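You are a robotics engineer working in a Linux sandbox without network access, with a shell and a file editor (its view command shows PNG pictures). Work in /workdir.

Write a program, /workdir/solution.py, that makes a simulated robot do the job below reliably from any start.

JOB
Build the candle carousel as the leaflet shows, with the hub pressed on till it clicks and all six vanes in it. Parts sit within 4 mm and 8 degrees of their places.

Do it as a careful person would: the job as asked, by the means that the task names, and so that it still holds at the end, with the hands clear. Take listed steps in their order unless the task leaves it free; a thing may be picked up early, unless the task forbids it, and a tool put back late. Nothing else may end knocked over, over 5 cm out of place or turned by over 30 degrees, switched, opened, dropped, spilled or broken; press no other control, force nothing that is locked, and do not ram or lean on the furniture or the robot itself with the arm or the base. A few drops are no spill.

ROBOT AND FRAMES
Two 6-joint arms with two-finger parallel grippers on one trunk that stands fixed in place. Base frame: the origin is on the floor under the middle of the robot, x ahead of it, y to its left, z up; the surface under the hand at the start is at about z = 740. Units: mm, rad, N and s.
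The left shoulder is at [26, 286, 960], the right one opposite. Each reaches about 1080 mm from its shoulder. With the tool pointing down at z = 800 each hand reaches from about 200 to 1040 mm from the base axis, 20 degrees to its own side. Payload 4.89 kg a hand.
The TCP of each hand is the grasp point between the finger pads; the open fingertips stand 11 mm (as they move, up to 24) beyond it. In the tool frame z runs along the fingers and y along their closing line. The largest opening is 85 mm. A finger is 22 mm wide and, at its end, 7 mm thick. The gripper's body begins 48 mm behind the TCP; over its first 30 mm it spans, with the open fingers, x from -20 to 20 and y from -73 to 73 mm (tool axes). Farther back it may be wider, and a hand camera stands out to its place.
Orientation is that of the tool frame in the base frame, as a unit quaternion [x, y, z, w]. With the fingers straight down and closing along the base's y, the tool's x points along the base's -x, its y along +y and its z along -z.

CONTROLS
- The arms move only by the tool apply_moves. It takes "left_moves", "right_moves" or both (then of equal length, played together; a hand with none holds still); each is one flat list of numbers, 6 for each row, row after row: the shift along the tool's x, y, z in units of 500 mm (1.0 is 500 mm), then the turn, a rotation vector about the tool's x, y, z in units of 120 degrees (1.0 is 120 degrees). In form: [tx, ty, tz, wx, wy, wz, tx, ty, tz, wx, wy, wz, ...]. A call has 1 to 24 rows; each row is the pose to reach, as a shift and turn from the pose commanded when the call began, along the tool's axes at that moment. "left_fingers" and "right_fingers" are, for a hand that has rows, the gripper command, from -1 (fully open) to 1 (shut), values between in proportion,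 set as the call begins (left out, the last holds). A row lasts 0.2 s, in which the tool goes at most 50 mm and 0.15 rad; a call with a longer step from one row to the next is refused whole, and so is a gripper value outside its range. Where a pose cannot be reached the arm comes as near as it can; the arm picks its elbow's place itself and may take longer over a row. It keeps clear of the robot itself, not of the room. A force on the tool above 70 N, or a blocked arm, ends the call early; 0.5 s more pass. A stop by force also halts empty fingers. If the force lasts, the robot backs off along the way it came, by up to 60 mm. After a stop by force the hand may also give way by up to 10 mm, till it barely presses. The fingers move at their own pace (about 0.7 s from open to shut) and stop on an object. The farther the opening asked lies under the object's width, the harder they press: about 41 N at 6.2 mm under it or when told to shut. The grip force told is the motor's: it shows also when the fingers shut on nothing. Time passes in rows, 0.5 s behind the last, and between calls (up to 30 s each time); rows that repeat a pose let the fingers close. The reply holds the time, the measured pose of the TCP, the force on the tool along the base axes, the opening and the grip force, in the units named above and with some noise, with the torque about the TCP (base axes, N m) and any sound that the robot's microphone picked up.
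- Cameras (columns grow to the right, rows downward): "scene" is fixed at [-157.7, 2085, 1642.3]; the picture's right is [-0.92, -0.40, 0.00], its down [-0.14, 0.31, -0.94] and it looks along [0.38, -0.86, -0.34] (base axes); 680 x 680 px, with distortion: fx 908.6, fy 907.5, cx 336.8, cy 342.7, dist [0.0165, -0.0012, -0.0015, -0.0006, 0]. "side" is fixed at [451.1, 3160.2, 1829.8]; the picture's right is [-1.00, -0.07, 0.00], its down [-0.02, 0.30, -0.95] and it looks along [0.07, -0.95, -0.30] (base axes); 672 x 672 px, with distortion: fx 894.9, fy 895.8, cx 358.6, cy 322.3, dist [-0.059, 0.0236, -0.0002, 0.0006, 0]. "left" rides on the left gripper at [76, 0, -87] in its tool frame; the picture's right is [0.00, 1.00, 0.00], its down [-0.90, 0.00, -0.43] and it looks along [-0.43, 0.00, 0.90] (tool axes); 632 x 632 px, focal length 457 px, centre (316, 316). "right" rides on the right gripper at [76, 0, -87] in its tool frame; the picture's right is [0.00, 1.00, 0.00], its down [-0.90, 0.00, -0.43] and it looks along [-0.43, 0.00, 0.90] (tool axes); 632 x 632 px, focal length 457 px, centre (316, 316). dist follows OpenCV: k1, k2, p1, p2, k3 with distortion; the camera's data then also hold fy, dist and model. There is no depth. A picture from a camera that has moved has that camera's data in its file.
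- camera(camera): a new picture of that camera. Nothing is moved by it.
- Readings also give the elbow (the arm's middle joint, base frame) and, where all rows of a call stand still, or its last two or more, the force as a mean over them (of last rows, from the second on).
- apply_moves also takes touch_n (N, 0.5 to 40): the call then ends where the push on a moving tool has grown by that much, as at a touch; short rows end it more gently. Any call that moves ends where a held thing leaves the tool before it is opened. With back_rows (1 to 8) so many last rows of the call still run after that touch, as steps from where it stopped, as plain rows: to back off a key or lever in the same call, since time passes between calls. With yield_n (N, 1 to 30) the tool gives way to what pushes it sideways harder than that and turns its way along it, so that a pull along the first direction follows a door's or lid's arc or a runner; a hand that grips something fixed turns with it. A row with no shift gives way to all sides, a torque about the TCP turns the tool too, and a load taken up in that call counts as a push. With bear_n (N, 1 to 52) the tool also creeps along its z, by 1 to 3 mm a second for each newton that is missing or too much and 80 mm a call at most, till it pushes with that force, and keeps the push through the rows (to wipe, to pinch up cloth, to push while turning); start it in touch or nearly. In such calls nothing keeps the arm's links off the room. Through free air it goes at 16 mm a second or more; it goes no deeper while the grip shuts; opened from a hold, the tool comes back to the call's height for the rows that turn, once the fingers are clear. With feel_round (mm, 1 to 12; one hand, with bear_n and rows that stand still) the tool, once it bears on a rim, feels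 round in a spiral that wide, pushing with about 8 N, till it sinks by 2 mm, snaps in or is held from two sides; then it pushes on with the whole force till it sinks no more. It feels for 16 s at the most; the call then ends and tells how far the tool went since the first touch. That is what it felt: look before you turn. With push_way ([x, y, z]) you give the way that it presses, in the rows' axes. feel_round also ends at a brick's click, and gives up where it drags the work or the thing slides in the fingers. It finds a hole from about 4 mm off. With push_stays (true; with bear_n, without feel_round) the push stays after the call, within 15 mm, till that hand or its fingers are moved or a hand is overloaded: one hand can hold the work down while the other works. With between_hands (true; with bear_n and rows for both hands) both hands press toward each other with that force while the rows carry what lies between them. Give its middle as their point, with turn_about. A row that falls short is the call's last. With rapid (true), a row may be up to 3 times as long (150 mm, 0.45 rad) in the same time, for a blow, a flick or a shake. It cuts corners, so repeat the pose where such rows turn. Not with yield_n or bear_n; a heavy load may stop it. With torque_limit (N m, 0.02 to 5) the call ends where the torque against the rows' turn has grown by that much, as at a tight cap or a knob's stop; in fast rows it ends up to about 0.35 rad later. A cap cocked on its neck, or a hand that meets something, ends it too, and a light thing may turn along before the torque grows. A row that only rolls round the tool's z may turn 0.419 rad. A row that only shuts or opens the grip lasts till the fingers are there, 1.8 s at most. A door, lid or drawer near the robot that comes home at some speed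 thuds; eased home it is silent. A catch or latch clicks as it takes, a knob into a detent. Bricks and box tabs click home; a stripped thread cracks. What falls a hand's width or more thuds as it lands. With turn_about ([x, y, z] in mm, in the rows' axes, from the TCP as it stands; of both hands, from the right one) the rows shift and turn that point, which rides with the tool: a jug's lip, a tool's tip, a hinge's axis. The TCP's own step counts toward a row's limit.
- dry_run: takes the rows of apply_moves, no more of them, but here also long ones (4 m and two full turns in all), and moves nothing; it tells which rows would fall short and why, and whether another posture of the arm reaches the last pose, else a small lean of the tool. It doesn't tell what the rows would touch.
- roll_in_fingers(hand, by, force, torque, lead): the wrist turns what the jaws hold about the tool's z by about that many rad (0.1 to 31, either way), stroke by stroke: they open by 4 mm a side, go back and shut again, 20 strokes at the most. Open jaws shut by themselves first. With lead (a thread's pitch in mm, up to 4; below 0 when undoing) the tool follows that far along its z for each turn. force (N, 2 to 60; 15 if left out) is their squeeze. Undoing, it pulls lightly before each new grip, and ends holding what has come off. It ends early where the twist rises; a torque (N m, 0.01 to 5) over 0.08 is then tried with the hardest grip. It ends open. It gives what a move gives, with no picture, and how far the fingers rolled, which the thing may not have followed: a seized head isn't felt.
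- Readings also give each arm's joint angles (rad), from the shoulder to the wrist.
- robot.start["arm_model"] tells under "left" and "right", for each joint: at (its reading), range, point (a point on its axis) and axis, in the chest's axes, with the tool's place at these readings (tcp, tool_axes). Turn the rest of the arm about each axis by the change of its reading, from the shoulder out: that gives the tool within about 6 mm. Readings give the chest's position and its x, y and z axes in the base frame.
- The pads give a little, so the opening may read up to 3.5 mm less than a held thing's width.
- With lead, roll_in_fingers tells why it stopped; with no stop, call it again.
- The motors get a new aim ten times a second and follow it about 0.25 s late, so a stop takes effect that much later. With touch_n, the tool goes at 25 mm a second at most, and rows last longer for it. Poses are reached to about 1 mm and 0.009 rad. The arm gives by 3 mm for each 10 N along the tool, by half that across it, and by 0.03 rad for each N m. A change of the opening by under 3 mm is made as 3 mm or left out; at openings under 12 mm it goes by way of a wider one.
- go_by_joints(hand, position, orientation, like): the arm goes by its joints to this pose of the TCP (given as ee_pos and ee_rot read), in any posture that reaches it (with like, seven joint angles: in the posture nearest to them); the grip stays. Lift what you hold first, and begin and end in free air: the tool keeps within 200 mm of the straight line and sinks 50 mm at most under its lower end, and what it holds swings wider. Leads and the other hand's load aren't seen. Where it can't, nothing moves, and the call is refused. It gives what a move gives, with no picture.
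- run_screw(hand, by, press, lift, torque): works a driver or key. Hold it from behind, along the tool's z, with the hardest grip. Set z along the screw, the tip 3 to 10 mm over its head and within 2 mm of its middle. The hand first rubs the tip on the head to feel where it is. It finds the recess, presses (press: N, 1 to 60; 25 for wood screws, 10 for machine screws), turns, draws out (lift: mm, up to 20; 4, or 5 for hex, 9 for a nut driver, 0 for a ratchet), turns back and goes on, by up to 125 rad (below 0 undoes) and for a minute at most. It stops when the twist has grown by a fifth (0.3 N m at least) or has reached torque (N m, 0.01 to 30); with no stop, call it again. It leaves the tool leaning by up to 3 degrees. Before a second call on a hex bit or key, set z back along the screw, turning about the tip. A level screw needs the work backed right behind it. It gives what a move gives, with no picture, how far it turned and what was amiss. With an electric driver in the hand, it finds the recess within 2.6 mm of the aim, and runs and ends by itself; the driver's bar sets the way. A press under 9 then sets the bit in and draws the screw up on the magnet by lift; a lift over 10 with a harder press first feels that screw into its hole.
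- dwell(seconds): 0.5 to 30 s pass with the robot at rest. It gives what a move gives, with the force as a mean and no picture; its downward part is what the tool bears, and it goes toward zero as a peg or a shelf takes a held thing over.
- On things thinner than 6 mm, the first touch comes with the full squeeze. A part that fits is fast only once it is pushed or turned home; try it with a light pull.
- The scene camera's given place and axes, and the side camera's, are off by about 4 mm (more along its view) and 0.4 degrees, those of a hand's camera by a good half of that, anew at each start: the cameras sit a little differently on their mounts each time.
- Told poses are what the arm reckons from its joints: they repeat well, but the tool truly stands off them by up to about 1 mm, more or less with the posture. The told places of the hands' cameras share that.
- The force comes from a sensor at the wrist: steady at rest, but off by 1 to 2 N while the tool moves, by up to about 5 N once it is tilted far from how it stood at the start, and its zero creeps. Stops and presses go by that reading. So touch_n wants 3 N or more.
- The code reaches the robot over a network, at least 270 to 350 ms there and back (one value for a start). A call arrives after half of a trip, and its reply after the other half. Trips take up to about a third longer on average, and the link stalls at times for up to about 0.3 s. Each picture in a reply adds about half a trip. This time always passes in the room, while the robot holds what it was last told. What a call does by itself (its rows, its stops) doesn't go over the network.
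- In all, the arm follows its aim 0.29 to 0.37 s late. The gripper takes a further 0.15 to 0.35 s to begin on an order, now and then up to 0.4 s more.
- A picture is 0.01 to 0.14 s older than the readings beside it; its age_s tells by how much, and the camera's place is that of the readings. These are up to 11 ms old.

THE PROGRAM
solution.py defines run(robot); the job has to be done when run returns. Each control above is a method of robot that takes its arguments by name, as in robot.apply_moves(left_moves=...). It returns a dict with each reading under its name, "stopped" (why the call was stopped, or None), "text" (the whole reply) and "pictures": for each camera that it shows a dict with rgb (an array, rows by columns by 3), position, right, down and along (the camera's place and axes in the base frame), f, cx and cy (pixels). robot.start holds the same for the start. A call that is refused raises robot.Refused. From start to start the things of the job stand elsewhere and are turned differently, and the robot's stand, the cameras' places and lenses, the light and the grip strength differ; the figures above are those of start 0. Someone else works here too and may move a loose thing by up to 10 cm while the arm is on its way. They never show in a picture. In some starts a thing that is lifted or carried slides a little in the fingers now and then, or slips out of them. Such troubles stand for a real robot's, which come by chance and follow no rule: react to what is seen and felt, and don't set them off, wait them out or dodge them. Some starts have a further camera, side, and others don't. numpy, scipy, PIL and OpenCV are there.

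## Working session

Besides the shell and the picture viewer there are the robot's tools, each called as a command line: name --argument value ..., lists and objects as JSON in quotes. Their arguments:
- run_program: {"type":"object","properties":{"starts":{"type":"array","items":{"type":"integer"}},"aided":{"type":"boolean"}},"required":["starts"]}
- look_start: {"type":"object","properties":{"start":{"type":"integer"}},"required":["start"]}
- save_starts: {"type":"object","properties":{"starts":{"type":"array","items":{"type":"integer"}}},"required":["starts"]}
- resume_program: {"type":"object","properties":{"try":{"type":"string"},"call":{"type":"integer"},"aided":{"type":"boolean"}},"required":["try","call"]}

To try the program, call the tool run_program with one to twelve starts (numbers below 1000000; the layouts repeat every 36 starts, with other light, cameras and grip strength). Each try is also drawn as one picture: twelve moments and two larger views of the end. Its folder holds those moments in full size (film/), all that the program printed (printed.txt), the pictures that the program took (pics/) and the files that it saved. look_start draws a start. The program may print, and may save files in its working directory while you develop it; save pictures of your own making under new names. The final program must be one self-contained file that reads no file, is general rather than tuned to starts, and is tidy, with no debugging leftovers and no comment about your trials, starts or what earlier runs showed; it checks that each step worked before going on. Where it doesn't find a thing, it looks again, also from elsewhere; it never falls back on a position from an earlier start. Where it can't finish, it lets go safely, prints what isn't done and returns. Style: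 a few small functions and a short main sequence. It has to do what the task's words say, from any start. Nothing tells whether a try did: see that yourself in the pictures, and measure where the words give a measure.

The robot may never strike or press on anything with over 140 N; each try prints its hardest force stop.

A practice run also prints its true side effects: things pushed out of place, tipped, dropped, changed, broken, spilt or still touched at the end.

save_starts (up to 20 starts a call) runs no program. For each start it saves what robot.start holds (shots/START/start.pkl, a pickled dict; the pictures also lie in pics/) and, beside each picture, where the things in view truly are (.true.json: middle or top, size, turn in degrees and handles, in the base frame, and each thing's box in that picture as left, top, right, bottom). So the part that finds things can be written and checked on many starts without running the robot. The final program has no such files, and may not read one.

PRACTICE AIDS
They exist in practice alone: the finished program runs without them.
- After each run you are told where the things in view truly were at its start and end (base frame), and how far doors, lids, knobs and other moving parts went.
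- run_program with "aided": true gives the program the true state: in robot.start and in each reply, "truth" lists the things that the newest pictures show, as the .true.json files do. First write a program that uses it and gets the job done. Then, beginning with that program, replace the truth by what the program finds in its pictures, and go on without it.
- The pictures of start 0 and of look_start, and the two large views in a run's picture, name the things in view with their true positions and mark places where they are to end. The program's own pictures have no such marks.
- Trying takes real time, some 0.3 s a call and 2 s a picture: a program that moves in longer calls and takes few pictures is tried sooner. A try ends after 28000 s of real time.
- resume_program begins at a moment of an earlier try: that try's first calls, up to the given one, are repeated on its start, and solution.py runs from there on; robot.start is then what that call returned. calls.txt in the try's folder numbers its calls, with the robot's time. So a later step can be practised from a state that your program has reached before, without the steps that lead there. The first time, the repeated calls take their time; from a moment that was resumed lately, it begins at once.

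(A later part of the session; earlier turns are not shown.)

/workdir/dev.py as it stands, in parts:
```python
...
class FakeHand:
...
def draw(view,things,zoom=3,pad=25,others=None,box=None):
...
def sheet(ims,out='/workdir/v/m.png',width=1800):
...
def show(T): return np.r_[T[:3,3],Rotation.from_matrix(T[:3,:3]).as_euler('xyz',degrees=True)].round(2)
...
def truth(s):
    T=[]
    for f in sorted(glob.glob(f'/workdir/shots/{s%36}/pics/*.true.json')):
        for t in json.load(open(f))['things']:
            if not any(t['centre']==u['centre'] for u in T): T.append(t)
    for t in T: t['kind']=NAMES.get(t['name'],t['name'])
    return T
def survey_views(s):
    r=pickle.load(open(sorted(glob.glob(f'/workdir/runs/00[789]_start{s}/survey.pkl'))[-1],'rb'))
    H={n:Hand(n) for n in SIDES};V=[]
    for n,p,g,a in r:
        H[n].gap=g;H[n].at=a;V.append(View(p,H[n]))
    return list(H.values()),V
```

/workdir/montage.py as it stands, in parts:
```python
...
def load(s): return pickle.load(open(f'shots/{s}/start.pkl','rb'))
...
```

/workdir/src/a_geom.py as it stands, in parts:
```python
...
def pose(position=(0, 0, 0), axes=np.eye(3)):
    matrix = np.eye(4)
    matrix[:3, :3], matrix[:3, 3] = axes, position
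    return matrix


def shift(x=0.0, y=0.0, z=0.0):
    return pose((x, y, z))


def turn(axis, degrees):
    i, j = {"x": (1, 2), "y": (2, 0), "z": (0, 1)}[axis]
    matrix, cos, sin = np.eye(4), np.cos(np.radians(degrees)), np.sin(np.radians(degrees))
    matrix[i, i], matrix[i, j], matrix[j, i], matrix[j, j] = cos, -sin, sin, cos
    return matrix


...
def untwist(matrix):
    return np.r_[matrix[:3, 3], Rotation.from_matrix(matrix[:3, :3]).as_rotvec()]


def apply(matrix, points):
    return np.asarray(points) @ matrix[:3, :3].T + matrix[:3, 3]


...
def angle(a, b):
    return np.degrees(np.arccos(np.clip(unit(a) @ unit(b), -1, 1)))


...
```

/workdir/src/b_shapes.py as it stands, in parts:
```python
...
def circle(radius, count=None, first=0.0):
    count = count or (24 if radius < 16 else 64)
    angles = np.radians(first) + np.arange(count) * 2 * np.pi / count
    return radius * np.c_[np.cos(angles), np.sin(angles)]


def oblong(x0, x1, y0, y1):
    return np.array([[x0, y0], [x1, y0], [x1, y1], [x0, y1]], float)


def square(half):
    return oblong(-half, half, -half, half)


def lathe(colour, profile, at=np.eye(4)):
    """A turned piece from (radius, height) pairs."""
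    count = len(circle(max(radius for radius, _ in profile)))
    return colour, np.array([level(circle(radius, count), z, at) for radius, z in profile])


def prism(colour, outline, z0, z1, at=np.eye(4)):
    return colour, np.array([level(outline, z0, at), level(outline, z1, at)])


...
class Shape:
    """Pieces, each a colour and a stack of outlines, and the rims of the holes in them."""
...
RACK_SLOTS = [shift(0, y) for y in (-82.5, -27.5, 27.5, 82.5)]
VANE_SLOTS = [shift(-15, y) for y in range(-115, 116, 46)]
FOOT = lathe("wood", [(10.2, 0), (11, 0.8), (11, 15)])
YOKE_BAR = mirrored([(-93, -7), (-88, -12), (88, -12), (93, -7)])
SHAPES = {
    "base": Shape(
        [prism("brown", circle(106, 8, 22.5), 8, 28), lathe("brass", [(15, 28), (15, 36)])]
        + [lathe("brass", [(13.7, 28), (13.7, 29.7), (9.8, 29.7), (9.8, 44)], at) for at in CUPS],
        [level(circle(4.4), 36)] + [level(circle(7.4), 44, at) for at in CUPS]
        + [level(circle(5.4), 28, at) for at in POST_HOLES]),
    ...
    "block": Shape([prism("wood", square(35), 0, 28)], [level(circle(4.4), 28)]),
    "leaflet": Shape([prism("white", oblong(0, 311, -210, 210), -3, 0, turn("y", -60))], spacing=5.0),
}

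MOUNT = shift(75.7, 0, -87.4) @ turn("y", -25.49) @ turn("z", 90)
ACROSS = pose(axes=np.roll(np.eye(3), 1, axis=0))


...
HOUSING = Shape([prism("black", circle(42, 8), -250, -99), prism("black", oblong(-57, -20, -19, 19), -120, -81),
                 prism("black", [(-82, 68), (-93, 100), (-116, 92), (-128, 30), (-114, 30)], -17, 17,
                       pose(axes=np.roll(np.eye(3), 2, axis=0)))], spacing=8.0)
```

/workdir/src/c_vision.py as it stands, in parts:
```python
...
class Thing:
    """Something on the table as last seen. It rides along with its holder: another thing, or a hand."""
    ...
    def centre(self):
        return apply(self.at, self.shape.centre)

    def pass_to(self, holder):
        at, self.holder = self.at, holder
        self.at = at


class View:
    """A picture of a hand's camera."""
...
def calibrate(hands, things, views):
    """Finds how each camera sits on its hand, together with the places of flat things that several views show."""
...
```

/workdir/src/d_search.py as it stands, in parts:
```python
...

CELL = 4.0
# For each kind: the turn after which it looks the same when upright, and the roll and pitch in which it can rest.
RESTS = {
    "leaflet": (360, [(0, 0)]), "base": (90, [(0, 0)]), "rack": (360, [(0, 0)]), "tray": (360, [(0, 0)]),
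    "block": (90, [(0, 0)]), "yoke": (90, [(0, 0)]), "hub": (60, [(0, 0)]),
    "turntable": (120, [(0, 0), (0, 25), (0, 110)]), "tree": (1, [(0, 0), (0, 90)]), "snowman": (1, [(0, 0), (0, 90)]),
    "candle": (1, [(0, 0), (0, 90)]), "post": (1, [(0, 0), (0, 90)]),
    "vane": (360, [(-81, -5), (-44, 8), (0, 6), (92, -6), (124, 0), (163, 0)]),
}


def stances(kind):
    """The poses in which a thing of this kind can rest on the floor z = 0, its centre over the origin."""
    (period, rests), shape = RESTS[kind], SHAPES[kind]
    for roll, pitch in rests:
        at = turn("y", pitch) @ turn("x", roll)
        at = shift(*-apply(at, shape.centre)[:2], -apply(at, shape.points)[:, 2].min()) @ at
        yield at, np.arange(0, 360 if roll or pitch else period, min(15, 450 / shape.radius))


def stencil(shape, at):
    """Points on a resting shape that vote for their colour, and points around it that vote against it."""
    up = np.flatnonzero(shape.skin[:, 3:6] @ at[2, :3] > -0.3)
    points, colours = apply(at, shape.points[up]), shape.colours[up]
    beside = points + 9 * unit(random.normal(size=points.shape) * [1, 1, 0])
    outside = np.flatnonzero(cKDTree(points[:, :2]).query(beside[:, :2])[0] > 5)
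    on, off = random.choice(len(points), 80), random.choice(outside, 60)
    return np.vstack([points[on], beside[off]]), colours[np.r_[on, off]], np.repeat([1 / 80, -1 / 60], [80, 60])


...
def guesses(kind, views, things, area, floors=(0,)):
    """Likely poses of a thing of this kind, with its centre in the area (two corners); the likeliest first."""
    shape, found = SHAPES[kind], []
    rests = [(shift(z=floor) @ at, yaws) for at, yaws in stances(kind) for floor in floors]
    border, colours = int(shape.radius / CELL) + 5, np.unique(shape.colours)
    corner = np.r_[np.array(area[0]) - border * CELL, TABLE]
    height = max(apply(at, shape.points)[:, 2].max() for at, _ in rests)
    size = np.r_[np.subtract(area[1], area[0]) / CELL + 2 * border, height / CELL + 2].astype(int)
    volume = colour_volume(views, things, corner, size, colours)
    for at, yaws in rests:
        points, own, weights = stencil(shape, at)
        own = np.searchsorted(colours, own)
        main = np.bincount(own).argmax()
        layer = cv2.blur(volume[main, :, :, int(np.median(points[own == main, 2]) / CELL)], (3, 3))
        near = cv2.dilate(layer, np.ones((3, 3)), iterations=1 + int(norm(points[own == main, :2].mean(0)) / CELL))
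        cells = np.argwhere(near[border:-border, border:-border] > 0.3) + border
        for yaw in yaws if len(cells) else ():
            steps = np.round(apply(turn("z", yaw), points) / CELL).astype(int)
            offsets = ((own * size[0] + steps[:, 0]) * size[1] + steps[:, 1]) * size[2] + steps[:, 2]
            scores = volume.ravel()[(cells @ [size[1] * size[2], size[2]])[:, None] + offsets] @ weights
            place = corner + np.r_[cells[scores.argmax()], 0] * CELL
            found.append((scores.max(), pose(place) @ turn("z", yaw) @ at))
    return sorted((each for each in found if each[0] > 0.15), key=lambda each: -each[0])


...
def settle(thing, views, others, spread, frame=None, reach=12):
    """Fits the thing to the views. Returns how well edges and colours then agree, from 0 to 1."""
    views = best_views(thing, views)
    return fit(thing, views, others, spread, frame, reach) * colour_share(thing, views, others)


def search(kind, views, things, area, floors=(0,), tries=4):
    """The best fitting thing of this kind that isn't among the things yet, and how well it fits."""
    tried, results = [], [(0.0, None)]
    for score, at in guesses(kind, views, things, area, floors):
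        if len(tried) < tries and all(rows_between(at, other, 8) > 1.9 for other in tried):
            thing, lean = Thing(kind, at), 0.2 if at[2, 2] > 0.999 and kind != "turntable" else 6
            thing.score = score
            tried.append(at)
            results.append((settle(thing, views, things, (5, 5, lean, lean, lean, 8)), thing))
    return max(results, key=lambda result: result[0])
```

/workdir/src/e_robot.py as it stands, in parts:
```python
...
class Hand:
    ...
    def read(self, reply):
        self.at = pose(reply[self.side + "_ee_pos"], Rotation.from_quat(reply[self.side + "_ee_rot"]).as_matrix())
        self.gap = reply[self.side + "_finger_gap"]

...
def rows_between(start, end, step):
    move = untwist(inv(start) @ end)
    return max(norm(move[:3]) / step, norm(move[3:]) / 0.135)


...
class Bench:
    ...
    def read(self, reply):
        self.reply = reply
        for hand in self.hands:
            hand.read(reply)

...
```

View /workdir/v/m.png

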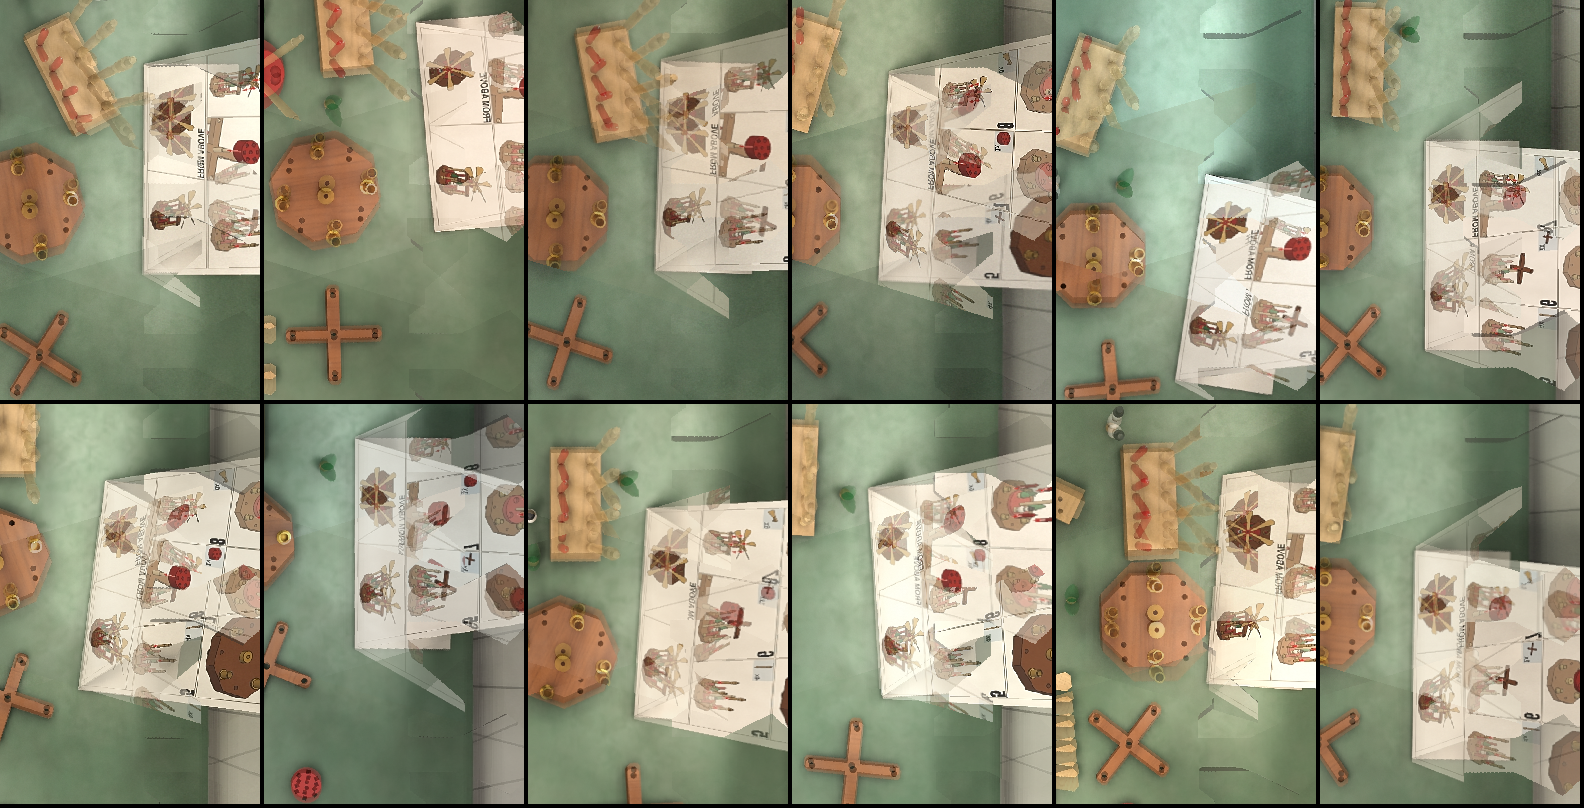

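```bash
cd /workdir; python3 - <<'E'
from dev import *
H,V=survey_views(9)
for L in (297,311):
  for slope in (60,66,70,74):
    sh=Shape([prism("white", oblong(0, L, -210, 210), -1, 0, turn("y", -slope))], spacing=5.0)
    t=Thing('leaflet',shift(868,-20,740)@turn('z',-4.2),sh);q=fit(t,V,[],(5,5,1,.3,3,2),frame=pose(t.at[:3,3]));print(L,slope,round(q,2),show(t.at))
v=[View(pickle.load(open(f'runs/003_start0/leaf{i}.pkl','rb'))['pictures'].popitem()[1],FakeHand()) for i in (0,1,2)]
sh=Shape([prism("white", oblong(0, 311, -210, 210), -1, 0, turn("y", -70))], spacing=5.0)
t=Thing('leaflet',shift(990,-62,740),sh);q=fit(t,v,[],(5,5,1,.3,3,2),frame=pose(t.at[:3,3]),reach=25);print(q,show(t.at))
sheet([draw(x,[t],.9,box=(0,0,632,632)) for x in v])
E
```

```text
297 60 0.57 [865.93 -22.76 744.91  -0.32  -0.41  -3.44]
297 66 0.57 [865.96 -22.82 744.86  -0.35   5.56  -3.49]
297 70 0.47 [867.49 -22.9  740.39   1.09   0.57  -3.05]
297 74 0.44 [868.4  -22.62 737.46   0.1    0.33  -3.4 ]
311 60 0.56 [865.92 -22.73 744.92  -0.31  -0.38  -3.44]
311 66 0.57 [865.94 -22.79 744.88  -0.34   5.59  -3.49]
311 70 0.57 [865.95 -22.84 744.88  -0.37   9.57  -3.51]
311 74 0.43 [868.23 -22.49 738.1    0.16   0.37  -3.4 ]
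0.6231072141080016 [986.09 -63.25 744.24  -0.12   9.96   0.47]
```

View /workdir/v/m.png

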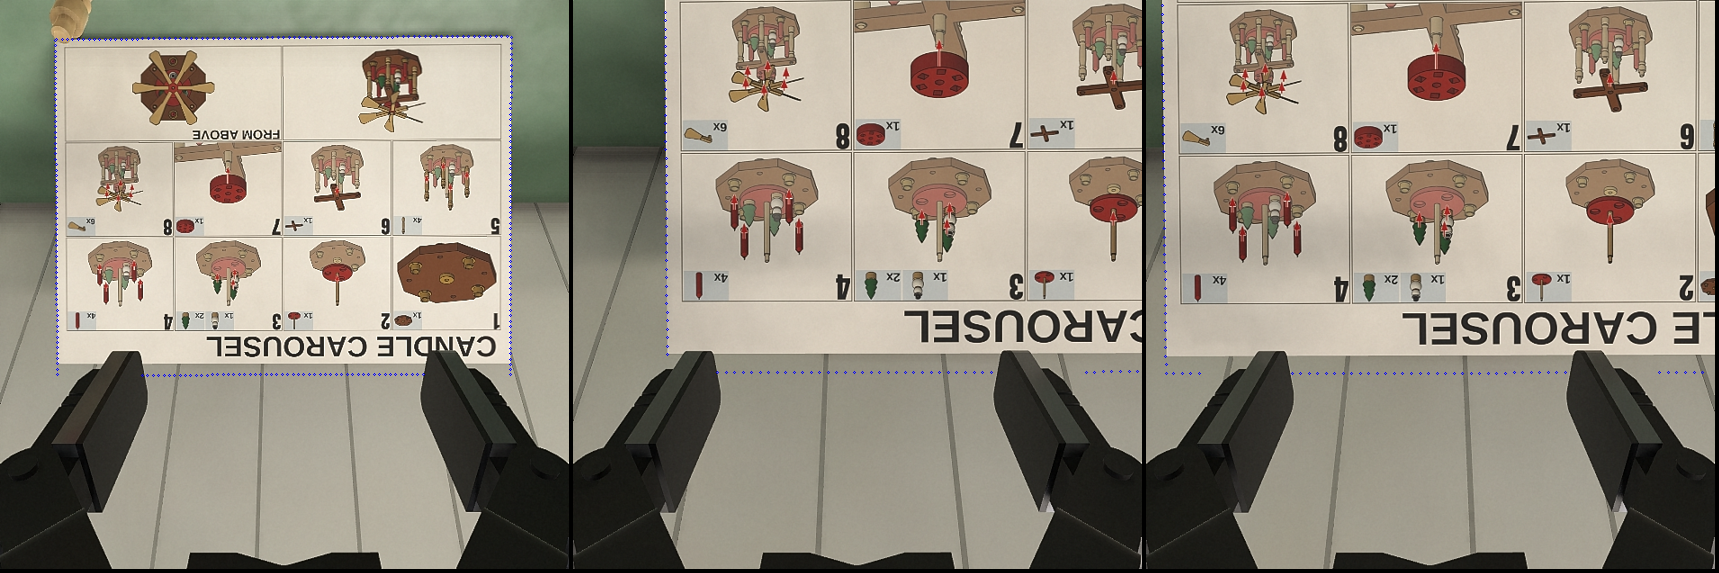

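```bash
cd /workdir; python3 - <<'E'
s=open('src/b_shapes.py').read()
s=s.replace('''[prism("brown", circle(106, 8, 22.5), 8, 28), lathe("brass", [(15, 28), (15, 36)])]''','''[prism("brown", square(20), 0, 8), prism("brown", circle(106, 8, 22.5), 8, 28),
         lathe("brass", [(15, 28), (15, 36)])]''')
s=s.replace('''Shape([prism("white", oblong(0, 311, -210, 210), -3, 0, turn("y", -60))], spacing=5.0)''','''Shape([prism("white", [(4, 0), (0, 7), (0, 190), (261, 148)], -210, 210, ALONG_Y)], spacing=6.0)''')
s=s.replace('''ACROSS = pose(axes=np.roll(np.eye(3), 1, axis=0))\n''','')
s=s.replace('ACROSS','ALONG_X').replace('''-17, 17,
                       pose(axes=np.roll(np.eye(3), 2, axis=0)))], spacing=8.0)''','''-17, 17, ALONG_Y)],
                spacing=8.0)''')
s=s.replace('''FOOT = lathe''','''ALONG_X, ALONG_Y = (pose(axes=np.roll(np.eye(3), i, axis=0)) for i in (1, 2))
FOOT = lathe''')
s=s.replace('''MOUNT = shift(75.7, 0, -87.4) @ turn("y", -25.49) @ turn("z", 90)\n''','''MOUNT = shift(75.7, 0, -87.4) @ turn("y", -25.49) @ turn("z", 90)\n''')
open('src/b_shapes.py','w').write(s)
s=open('src/d_search.py').read()
i=s.index('CELL = ');j=s.index('def stances')
s=s[:i]+'''CELL = 4.0
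WHOLE_TABLE = ((340, -700), (1130, 720))
# How many there are, the turn after which it looks the same, and the roll and pitch in which it can rest if not upright.
Kind = collections.namedtuple("Kind", "count period rests")
KINDS = {
    "leaflet": Kind(1, 360, []), "base": Kind(1, 90, []), "rack": Kind(1, 360, []), "tray": Kind(1, 360, []),
    "yoke": Kind(1, 90, []), "turntable": Kind(1, 120, [(0, 25), (0, 110)]), "block": Kind(1, 90, []),
    "hub": Kind(1, 60, []), "candle": Kind(4, 1, [(0, 90)]), "post": Kind(4, 1, [(0, 90)]),
    "snowman": Kind(1, 1, [(0, 90)]), "tree": Kind(2, 1, [(0, 90)]),
    "vane": Kind(6, 360, [(-81, -5), (-44, 8), (0, 7), (92, -6), (124, 0), (163, 0)]),
}
SLOTS = {"candle": ("rack", [shift(x, 0, 6) @ at for x in (-28, 28) for at in RACK_SLOTS]),
         "post": ("rack", [shift(x, 0, 8) @ at for x in (-28, 28) for at in RACK_SLOTS]),
         "vane": ("tray", [shift(z=22) @ at @ turn("x", -3) for at in VANE_SLOTS])}


'''+s[j:]
s=s.replace('''    (period, rests), shape = RESTS[kind], SHAPES[kind]
    for roll, pitch in rests:
''','''    shape = SHAPES[kind]
    for roll, pitch in [(0, 0)] * (kind != "vane") + KINDS[kind].rests:
''')
s=s.replace('''        yield at, np.arange(0, 360 if roll or pitch else period, min(15, 450 / shape.radius))''','''        span = 40 if kind == "leaflet" else 360 if roll or pitch else KINDS[kind].period
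        yield at, np.arange(-span / 2, span / 2, min(15, 450 / shape.radius))''')
s=s.replace('''    outside = np.flatnonzero(cKDTree(points[:, :2]).query(beside[:, :2])[0] > 5)
    on, off = random.choice(len(points), 80), random.choice(outside, 60)
''','''    low, outside = points[:, 2] < STENCIL_TOP, cKDTree(points[:, :2]).query(beside[:, :2])[0] > 5
    on, off = random.choice(np.flatnonzero(low), 80), random.choice(np.flatnonzero(low & outside), 60)
''').replace("CELL = 4.0\n","CELL, STENCIL_TOP = 4.0, 100\n")
s=s.replace('''    rests = [(shift(z=floor) @ at, yaws) for at, yaws in stances(kind) for floor in floors]
''','''    rests = [(shift(z=floor) @ at, yaws) for at, yaws in stances(kind) for floor in floors]
''')
s=s.replace('''height = max(apply(at, shape.points)[:, 2].max() for at, _ in rests)''','''height = min(max(apply(at, shape.points)[:, 2].max() for at, _ in rests), STENCIL_TOP)''')
i=s.index('def search')
s=s[:i]+'''def best_fit(kind, poses, views, others, spread):
    """A thing of this kind fitted from each of the poses in turn; the best of them."""
    things = [Thing(kind, at) for at in poses]
    for thing in things:
        thing.match = settle(thing, views, others, spread)
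    return max(things, key=lambda thing: thing.match, default=None)


def search(kind, views, things, area, floors):
    """The best fitting thing of this kind that isn't among the things yet, or None."""
    poses = []
    for _, at in guesses(kind, views, things, area, floors):
        if len(poses) < 4 and all(rows_between(at, other, 8) > 1.9 for other in poses):
            poses.append(at)
    lean = 6 if KINDS[kind].rests else 0.2
    best = best_fit(kind, poses, views, things, (5, 5, lean, lean, lean, 8))
    if best and kind in ("turntable", "hub"):
        spins = [best.at @ turn("z", yaw) for yaw in range(0, KINDS[kind].period, 20)]
        best = best_fit(kind, spins, views, things, (2, 2, lean, lean, lean, 10))
    return best


def of_kind(things, *kinds):
    return [thing for thing in things if thing.kind in kinds]


def fill_slots(kind, views, things):
    """Adds the parts of this kind that stand in the free slots of their holder."""
    name, slots = SLOTS[kind]
    for holder, slot in itertools.product(of_kind(things, name), slots):
        at = holder.at @ slot
        if all(norm(thing.at[:3, 3] - at[:3, 3]) > 10 for thing in things):
            thing = best_fit(kind, [at], views, things, (1, 1, 0.5, 1.5, 1.5, 1.5))
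            LOG.append((kind,'slot',thing.match))
            if thing.match > 0.3 and len(of_kind(things, kind)) < KINDS[kind].count:
                thing.pass_to(holder)
                things.append(thing)


def take_stock(kinds, views, things, area=WHOLE_TABLE, floors=(0,)):
    """Adds to the things what is still missing of these kinds and shows in the views."""
    for kind in kinds:
        if kind in SLOTS:
            fill_slots(kind, views, things)
        while len(of_kind(things, kind)) < KINDS[kind].count:
            thing = search(kind, views, things, area, floors)
            LOG.append((kind,'search',thing.match if thing else 0))
            if thing is None or thing.match < 0.2:
                break
            things.append(thing)


LOG=[]
'''
open('src/d_search.py','w').write(s)
E
cat > t_find.py <<'E'
from dev import *
import sys
def tid(t,T):
    c=[u for u in T if u['kind']==t.kind]
    if not c: return None
    u=min(c,key=lambda u:norm(u['centre']-t.centre));d=t.centre-u['centre']
    return (round(norm(d),1),round(angle(t.at[:3,2],UP)-u['tilt'])) if norm(d)<30 or t.kind!='vane' else None
def one(s,false=True):
    H,V=survey_views(s);T=truth(s);things=[];t0=time.time();LOG.clear()
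    take_stock(list(KINDS)[:5],V,things);pre=[round(t.match,2) for t in things]
    m=calibrate(H,of_kind(things,'base','rack','tray','yoke'),V)
    take_stock(list(KINDS),V,things);t1=time.time()-t0
    print(f'== {s} {t1:.0f}s n={len(things)} calib {m:.2f}',*[(untwist(h.mount_error)*[1,1,1,1e3,1e3,1e3]).round(1) for h in H])
    print('  ',' '.join(f'{t.kind[:3]}{"*" if t.holder else ""}:{t.match:.2f}'+(f'!{tid(t,T)}' if tid(t,T) and (tid(t,T)[0]>2 or abs(tid(t,T)[1])>3) else '') for t in things))
    print('   loose vanes',[tuple(show(t.at)[2:5].round(0).tolist()) for t in of_kind(things,'vane') if not t.holder],'rejected',[(k[:3],w[:2],round(float(q),2)) for k,w,q in LOG if q>0.08 and q<(0.3 if w=='slot' else 0.2)])
    if false:
        print('   false',[(k[:3],round(float(t.match),2),t.centre[:2].round().tolist()) for k in list(KINDS)[1:] for t in [search(k,V,things,WHOLE_TABLE,(0,))] if t and t.match>0.08])
    pickle.dump([(t.kind,t.at,t.holder.kind if t.holder else None) for t in things],open(f'v/layout{s}.pkl','wb'))
    return H,V,things
if __name__=='__main__':
    for s in sys.argv[1:]: H,V,things=one(int(s))
    sheet([draw(v,things,.95,box=(0,0,632,632)) for v in V[:3]+V[7:10]],width=1830)
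E
export OMP_NUM_THREADS=1 OPENBLAS_NUM_THREADS=1; python3 t_find.py 0 1 2 3 4 5 > v/a.txt & python3 t_find.py 6 7 8 10 11 9 > v/b.txt; wait; cat v/a.txt v/b.txt
```

```text
== 0 18s n=25 calib 0.76 [-1.2  0.6  2.   3.   0.7  3.6] [-0.9 -2.3 -4.5 -3.2  0.4  3.4]
   lea:0.20 bas:0.52 rac:0.40 tra:0.54 yok:0.62 tur:0.77 blo:0.80 hub:0.69 can*:0.78 can*:0.76 can*:0.80 can*:0.79 pos*:0.52 pos*:0.63 pos*:0.69 pos*:0.71 sno:0.55 tre:0.58 tre:0.63 van*:0.67 van*:0.67 van*:0.71 van:0.75 van:0.72 van:0.71
   loose vanes [(748.0, -80.0, -4.0), (746.0, -80.0, -5.0), (747.0, -80.0, -5.0)] rejected []
   false [('blo', 0.11, [712.0, -46.0]), ('pos', 0.36, [1116.0, -110.0]), ('sno', 0.19, [368.0, 680.0]), ('van', 0.36, [1110.0, -109.0])]
== 1 18s n=24 calib 0.72 [-0.9 -0.   2.2 -1.9 -4.6 -1.1] [ 1.1  0.7  5.3 -4.4 -2.1 -2. ]
   bas:0.42 rac:0.44 tra:0.38 yok:0.46 tur:0.82!(np.float64(2.1), 0) blo:0.78 hub:0.76 can*:0.83 can*:0.85 can*:0.86 can*:0.79 pos*:0.57 pos*:0.64 pos*:0.65 pos*:0.61 sno:0.58 tre:0.56 tre:0.59 van*:0.68 van*:0.67 van:0.73 van:0.71 van:0.72 van:0.71!(np.float64(2.2), 1)
   loose vanes [(746.0, -80.0, -5.0), (746.0, -80.0, -5.0), (746.0, -80.0, -5.0), (747.0, -82.0, -5.0)] rejected []
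   false [('bas', 0.11, [894.0, 706.0]), ('yok', 0.09, [962.0, 676.0]), ('tur', 0.09, [1081.0, -239.0]), ('can', 0.1, [1071.0, -46.0]), ('sno', 0.16, [1011.0, -235.0])]
== 2 17s n=23 calib 0.74 [ 0.   0.5 -1.2  3.5 -2.1  1.6] [ 0.4 -0.1  3.4 -2.9  0.6 -0.3]
   bas:0.52 rac:0.41 tra:0.57 yok:0.53 tur:0.78 hub:0.72 can*:0.80 can*:0.78 can*:0.77 can*:0.77 pos*:0.66 pos*:0.62 pos*:0.58 pos*:0.55 sno:0.58 tre:0.53 tre:0.57 van*:0.72 van*:0.76 van*:0.74 van:0.77 van:0.77 van:0.73
   loose vanes [(747.0, -80.0, -5.0), (747.0, -81.0, -5.0), (747.0, -81.0, -5.0)] rejected [('lea', 'se', 0.18), ('blo', 'se', 0.08)]
   false [('blo', 0.77, [600.0, -183.0]), ('can', 0.23, [1107.0, -119.0]), ('pos', 0.16, [1078.0, -94.0]), ('sno', 0.14, [962.0, -144.0]), ('van', 0.19, [577.0, -153.0])]
== 3 18s n=24 calib 0.72 [ 0.5 -1.2 -1.   2.1 -0.5  3.6] [-0.3  0.7  2.4  7.7 -2.4 -2.6]
   bas:0.40 rac:0.39 tra:0.27 yok:0.47 tur:0.80 blo:0.80 hub:0.67 can*:0.81 can*:0.82 can*:0.85 can*:0.87 pos*:0.56 pos*:0.53 pos*:0.56 pos*:0.61 sno:0.60!(np.float64(2.4), 0) tre:0.64 tre:0.65!(np.float64(2.2), 0) van*:0.65 van*:0.65 van*:0.66 van:0.69 van:0.64 van:0.62
   loose vanes [(747.0, -80.0, -5.0), (747.0, -79.0, -4.0), (747.0, -81.0, -5.0)] rejected []
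   false [('can', 0.12, [1125.0, -119.0]), ('pos', 0.09, [985.0, -90.0]), ('sno', 0.13, [890.0, -180.0])]
== 4 21s n=23 calib 0.75 [0.9 1.8 1.7 2.9 0.2 3.3] [-2.7  0.3 -2.3 -1.4  1.   3.7]
   bas:0.49 rac:0.40 tra:0.54 yok:0.51 tur:0.75 hub:0.61 can*:0.74 can*:0.78 can*:0.77 can*:0.73 pos*:0.58 pos*:0.58 pos*:0.56 pos*:0.60 sno:0.60 tre:0.58 tre:0.62 van*:0.71 van*:0.71 van*:0.69 van:0.69 van:0.67 van:0.61
   loose vanes [(747.0, -80.0, -5.0), (747.0, -81.0, -4.0), (747.0, -80.0, -5.0)] rejected [('blo', 'se', 0.1)]
   false [('pos', 0.33, [1104.0, 104.0]), ('sno', 0.11, [965.0, 224.0]), ('van', 0.25, [1101.0, 108.0])]
== 5 18s n=24 calib 0.74 [-3.   0.  -1.6  2.7  4.9 -0.5] [-3.4  0.9 -3.1 -4.   2.  -1.5]
   bas:0.46 rac:0.41 tra:0.56 yok:0.49 lea:0.26 tur:0.22!(np.float64(29.5), 25) hub:0.67 can*:0.83 can*:0.76 can*:0.78 can*:0.74 pos*:0.61 pos*:0.59 pos*:0.62 pos*:0.63 sno:0.58 tre:0.67 tre:0.64 van*:0.69 van*:0.72 van*:0.73 van:0.77 van:0.71 van:0.67
   loose vanes [(746.0, -81.0, -5.0), (747.0, -81.0, -4.0), (756.0, 4.0, 5.0)] rejected [('blo', 'se', 0.09)]
   false [('tur', 0.09, [583.0, -161.0]), ('blo', 0.11, [488.0, -198.0]), ('can', 0.18, [1083.0, -29.0]), ('pos', 0.11, [511.0, -168.0]), ('sno', 0.16, [916.0, -30.0]), ('van', 0.19, [509.0, -182.0])]
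== 6 16s n=23 calib 0.77 [-0.2  0.5  0.3 -1.   0.2  1.8] [ 0.7 -1.  -3.6  1.7  0.2 -2.5]
   bas:0.48 rac:0.46 tra:0.58 yok:0.55 tur:0.83!(np.float64(2.2), 0) blo:0.76 hub:0.71 can*:0.82 can*:0.84 can*:0.81 can*:0.78 pos*:0.53 pos*:0.52 pos*:0.50 pos*:0.57 tre:0.59 tre:0.59 van*:0.65 van*:0.69 van*:0.70 van:0.73 van:0.68 van:0.69
   loose vanes [(745.0, -81.0, -5.0), (745.0, -81.0, -5.0), (741.0, -103.0, -11.0)] rejected [('sno', 'se', 0.15)]
   false [('bas', 0.09, [905.0, 706.0]), ('yok', 0.1, [987.0, 702.0]), ('tur', 0.12, [1087.0, -5.0]), ('blo', 0.09, [688.0, -155.0]), ('can', 0.08, [1101.0, -108.0]), ('pos', 0.13, [997.0, -72.0]), ('sno', 0.59, [493.0, -458.0]), ('van', 0.11, [616.0, -69.0])]
== 7 15s n=22 calib 0.76 [ 0.2 -0.9 -3.2  0.5 -4.3  2. ] [-1.1 -2.5 -1.4  0.5  1.6  3.4]
   bas:0.46 rac:0.45 tra:0.45 yok:0.41 tur:0.81 hub:0.66 can*:0.70 can*:0.76 can*:0.80 can*:0.79 pos*:0.48 pos*:0.52 pos*:0.52 pos*:0.49 tre:0.58 tre:0.54 van*:0.68 van*:0.66 van*:0.67 van:0.72 van:0.71 van:0.70
   loose vanes [(746.0, -82.0, -5.0), (746.0, -81.0, -5.0), (746.0, -83.0, -4.0)] rejected [('lea', 'se', 0.13), ('blo', 'se', 0.1), ('sno', 'se', 0.18)]
   false [('bas', 0.1, [448.0, 637.0]), ('yok', 0.12, [1034.0, 610.0]), ('can', 0.11, [1113.0, -243.0]), ('sno', 0.54, [706.0, -555.0])]
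== 8 15s n=24 calib 0.71 [-0.4 -0.3  2.6  2.3 -2.   2.8] [-3.9 -0.2 -3.6 -2.6  5.7  0.1]
   bas:0.41 rac:0.37 tra:0.48 yok:0.49 tur:0.76 blo:0.82 hub:0.60 can*:0.71 can*:0.75 can*:0.76 can*:0.74 pos*:0.48 pos*:0.52 pos*:0.55 pos*:0.57 sno:0.55 tre:0.59 tre:0.52 van*:0.66 van*:0.71 van*:0.69 van*:0.68 van:0.70 van:0.69
   loose vanes [(747.0, -82.0, -6.0), (747.0, -80.0, -5.0)] rejected []
   false [('can', 0.18, [1103.0, 43.0]), ('pos', 0.08, [1031.0, 18.0]), ('sno', 0.11, [931.0, -35.0]), ('van', 0.12, [1034.0, 23.0])]
== 10 16s n=24 calib 0.73 [ 2.8  2.1  0.4 -2.3 -1.7  0.1] [ 0.3  2.2  4.2  1.2 -7.6 -3.8]
   bas:0.46 rac:0.47 tra:0.41 yok:0.48 tur:0.78 blo:0.81 hub:0.75 can*:0.82 can*:0.82 can*:0.80 can*:0.87 pos*:0.61 pos*:0.62 pos*:0.65 pos*:0.67 sno:0.61 tre:0.64 tre:0.67 van*:0.67 van*:0.67 van*:0.70 van*:0.72 van*:0.68 van:0.68
   loose vanes [(746.0, -80.0, -5.0)] rejected []
   false [('can', 0.11, [1098.0, -144.0]), ('sno', 0.14, [1029.0, -188.0]), ('van', 0.26, [898.0, 72.0])]
== 11 20s n=23 calib 0.72 [ 0.2 -0.3  3.6  4.3 -2.2 -0.7] [-1.1  0.9 -3.7  0.5 -1.5  1.5]
   bas:0.40 rac:0.41 tra:0.48 yok:0.38 tur:0.73 blo:0.78 hub:0.62 can*:0.68 can*:0.72 can*:0.70 can*:0.67 pos*:0.43 pos*:0.39 pos*:0.45 pos*:0.51 tre:0.51 tre:0.50 van*:0.66 van*:0.67 van:0.73 van:0.70!(np.float64(2.7), -2) van:0.69 van:0.67!(np.float64(2.4), -1)
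   loose vanes [(747.0, -80.0, -5.0), (748.0, -79.0, -4.0), (746.0, -80.0, -5.0), (747.0, -80.0, -5.0)] rejected [('lea', 'se', 0.1), ('sno', 'se', 0.15)]
   false [('sno', 0.5, [601.0, -350.0]), ('van', 0.1, [769.0, -35.0])]
== 9 16s n=24 calib 0.75 [-1.8  0.   0.5 -0.9  5.  -5. ] [-1.2  2.7  0.2 -2.6  4.5  3.7]
   bas:0.40 rac:0.44 tra:0.43 yok:0.50 tur:0.75 blo:0.77 hub:0.69 can*:0.75 can*:0.74 can*:0.71 can*:0.74 pos*:0.44 pos*:0.43 pos*:0.48 pos*:0.57 sno:0.61 tre:0.54 tre:0.52 van*:0.66 van*:0.69 van*:0.68 van:0.72 van:0.72!(np.float64(8.9), 17) van:0.69
   loose vanes [(746.0, -81.0, -5.0), (747.0, 98.0, -5.0), (746.0, -81.0, -5.0)] rejected []
   false [('pos', 0.1, [965.0, -62.0]), ('sno', 0.17, [409.0, 86.0]), ('van', 0.16, [1102.0, -189.0])]
```

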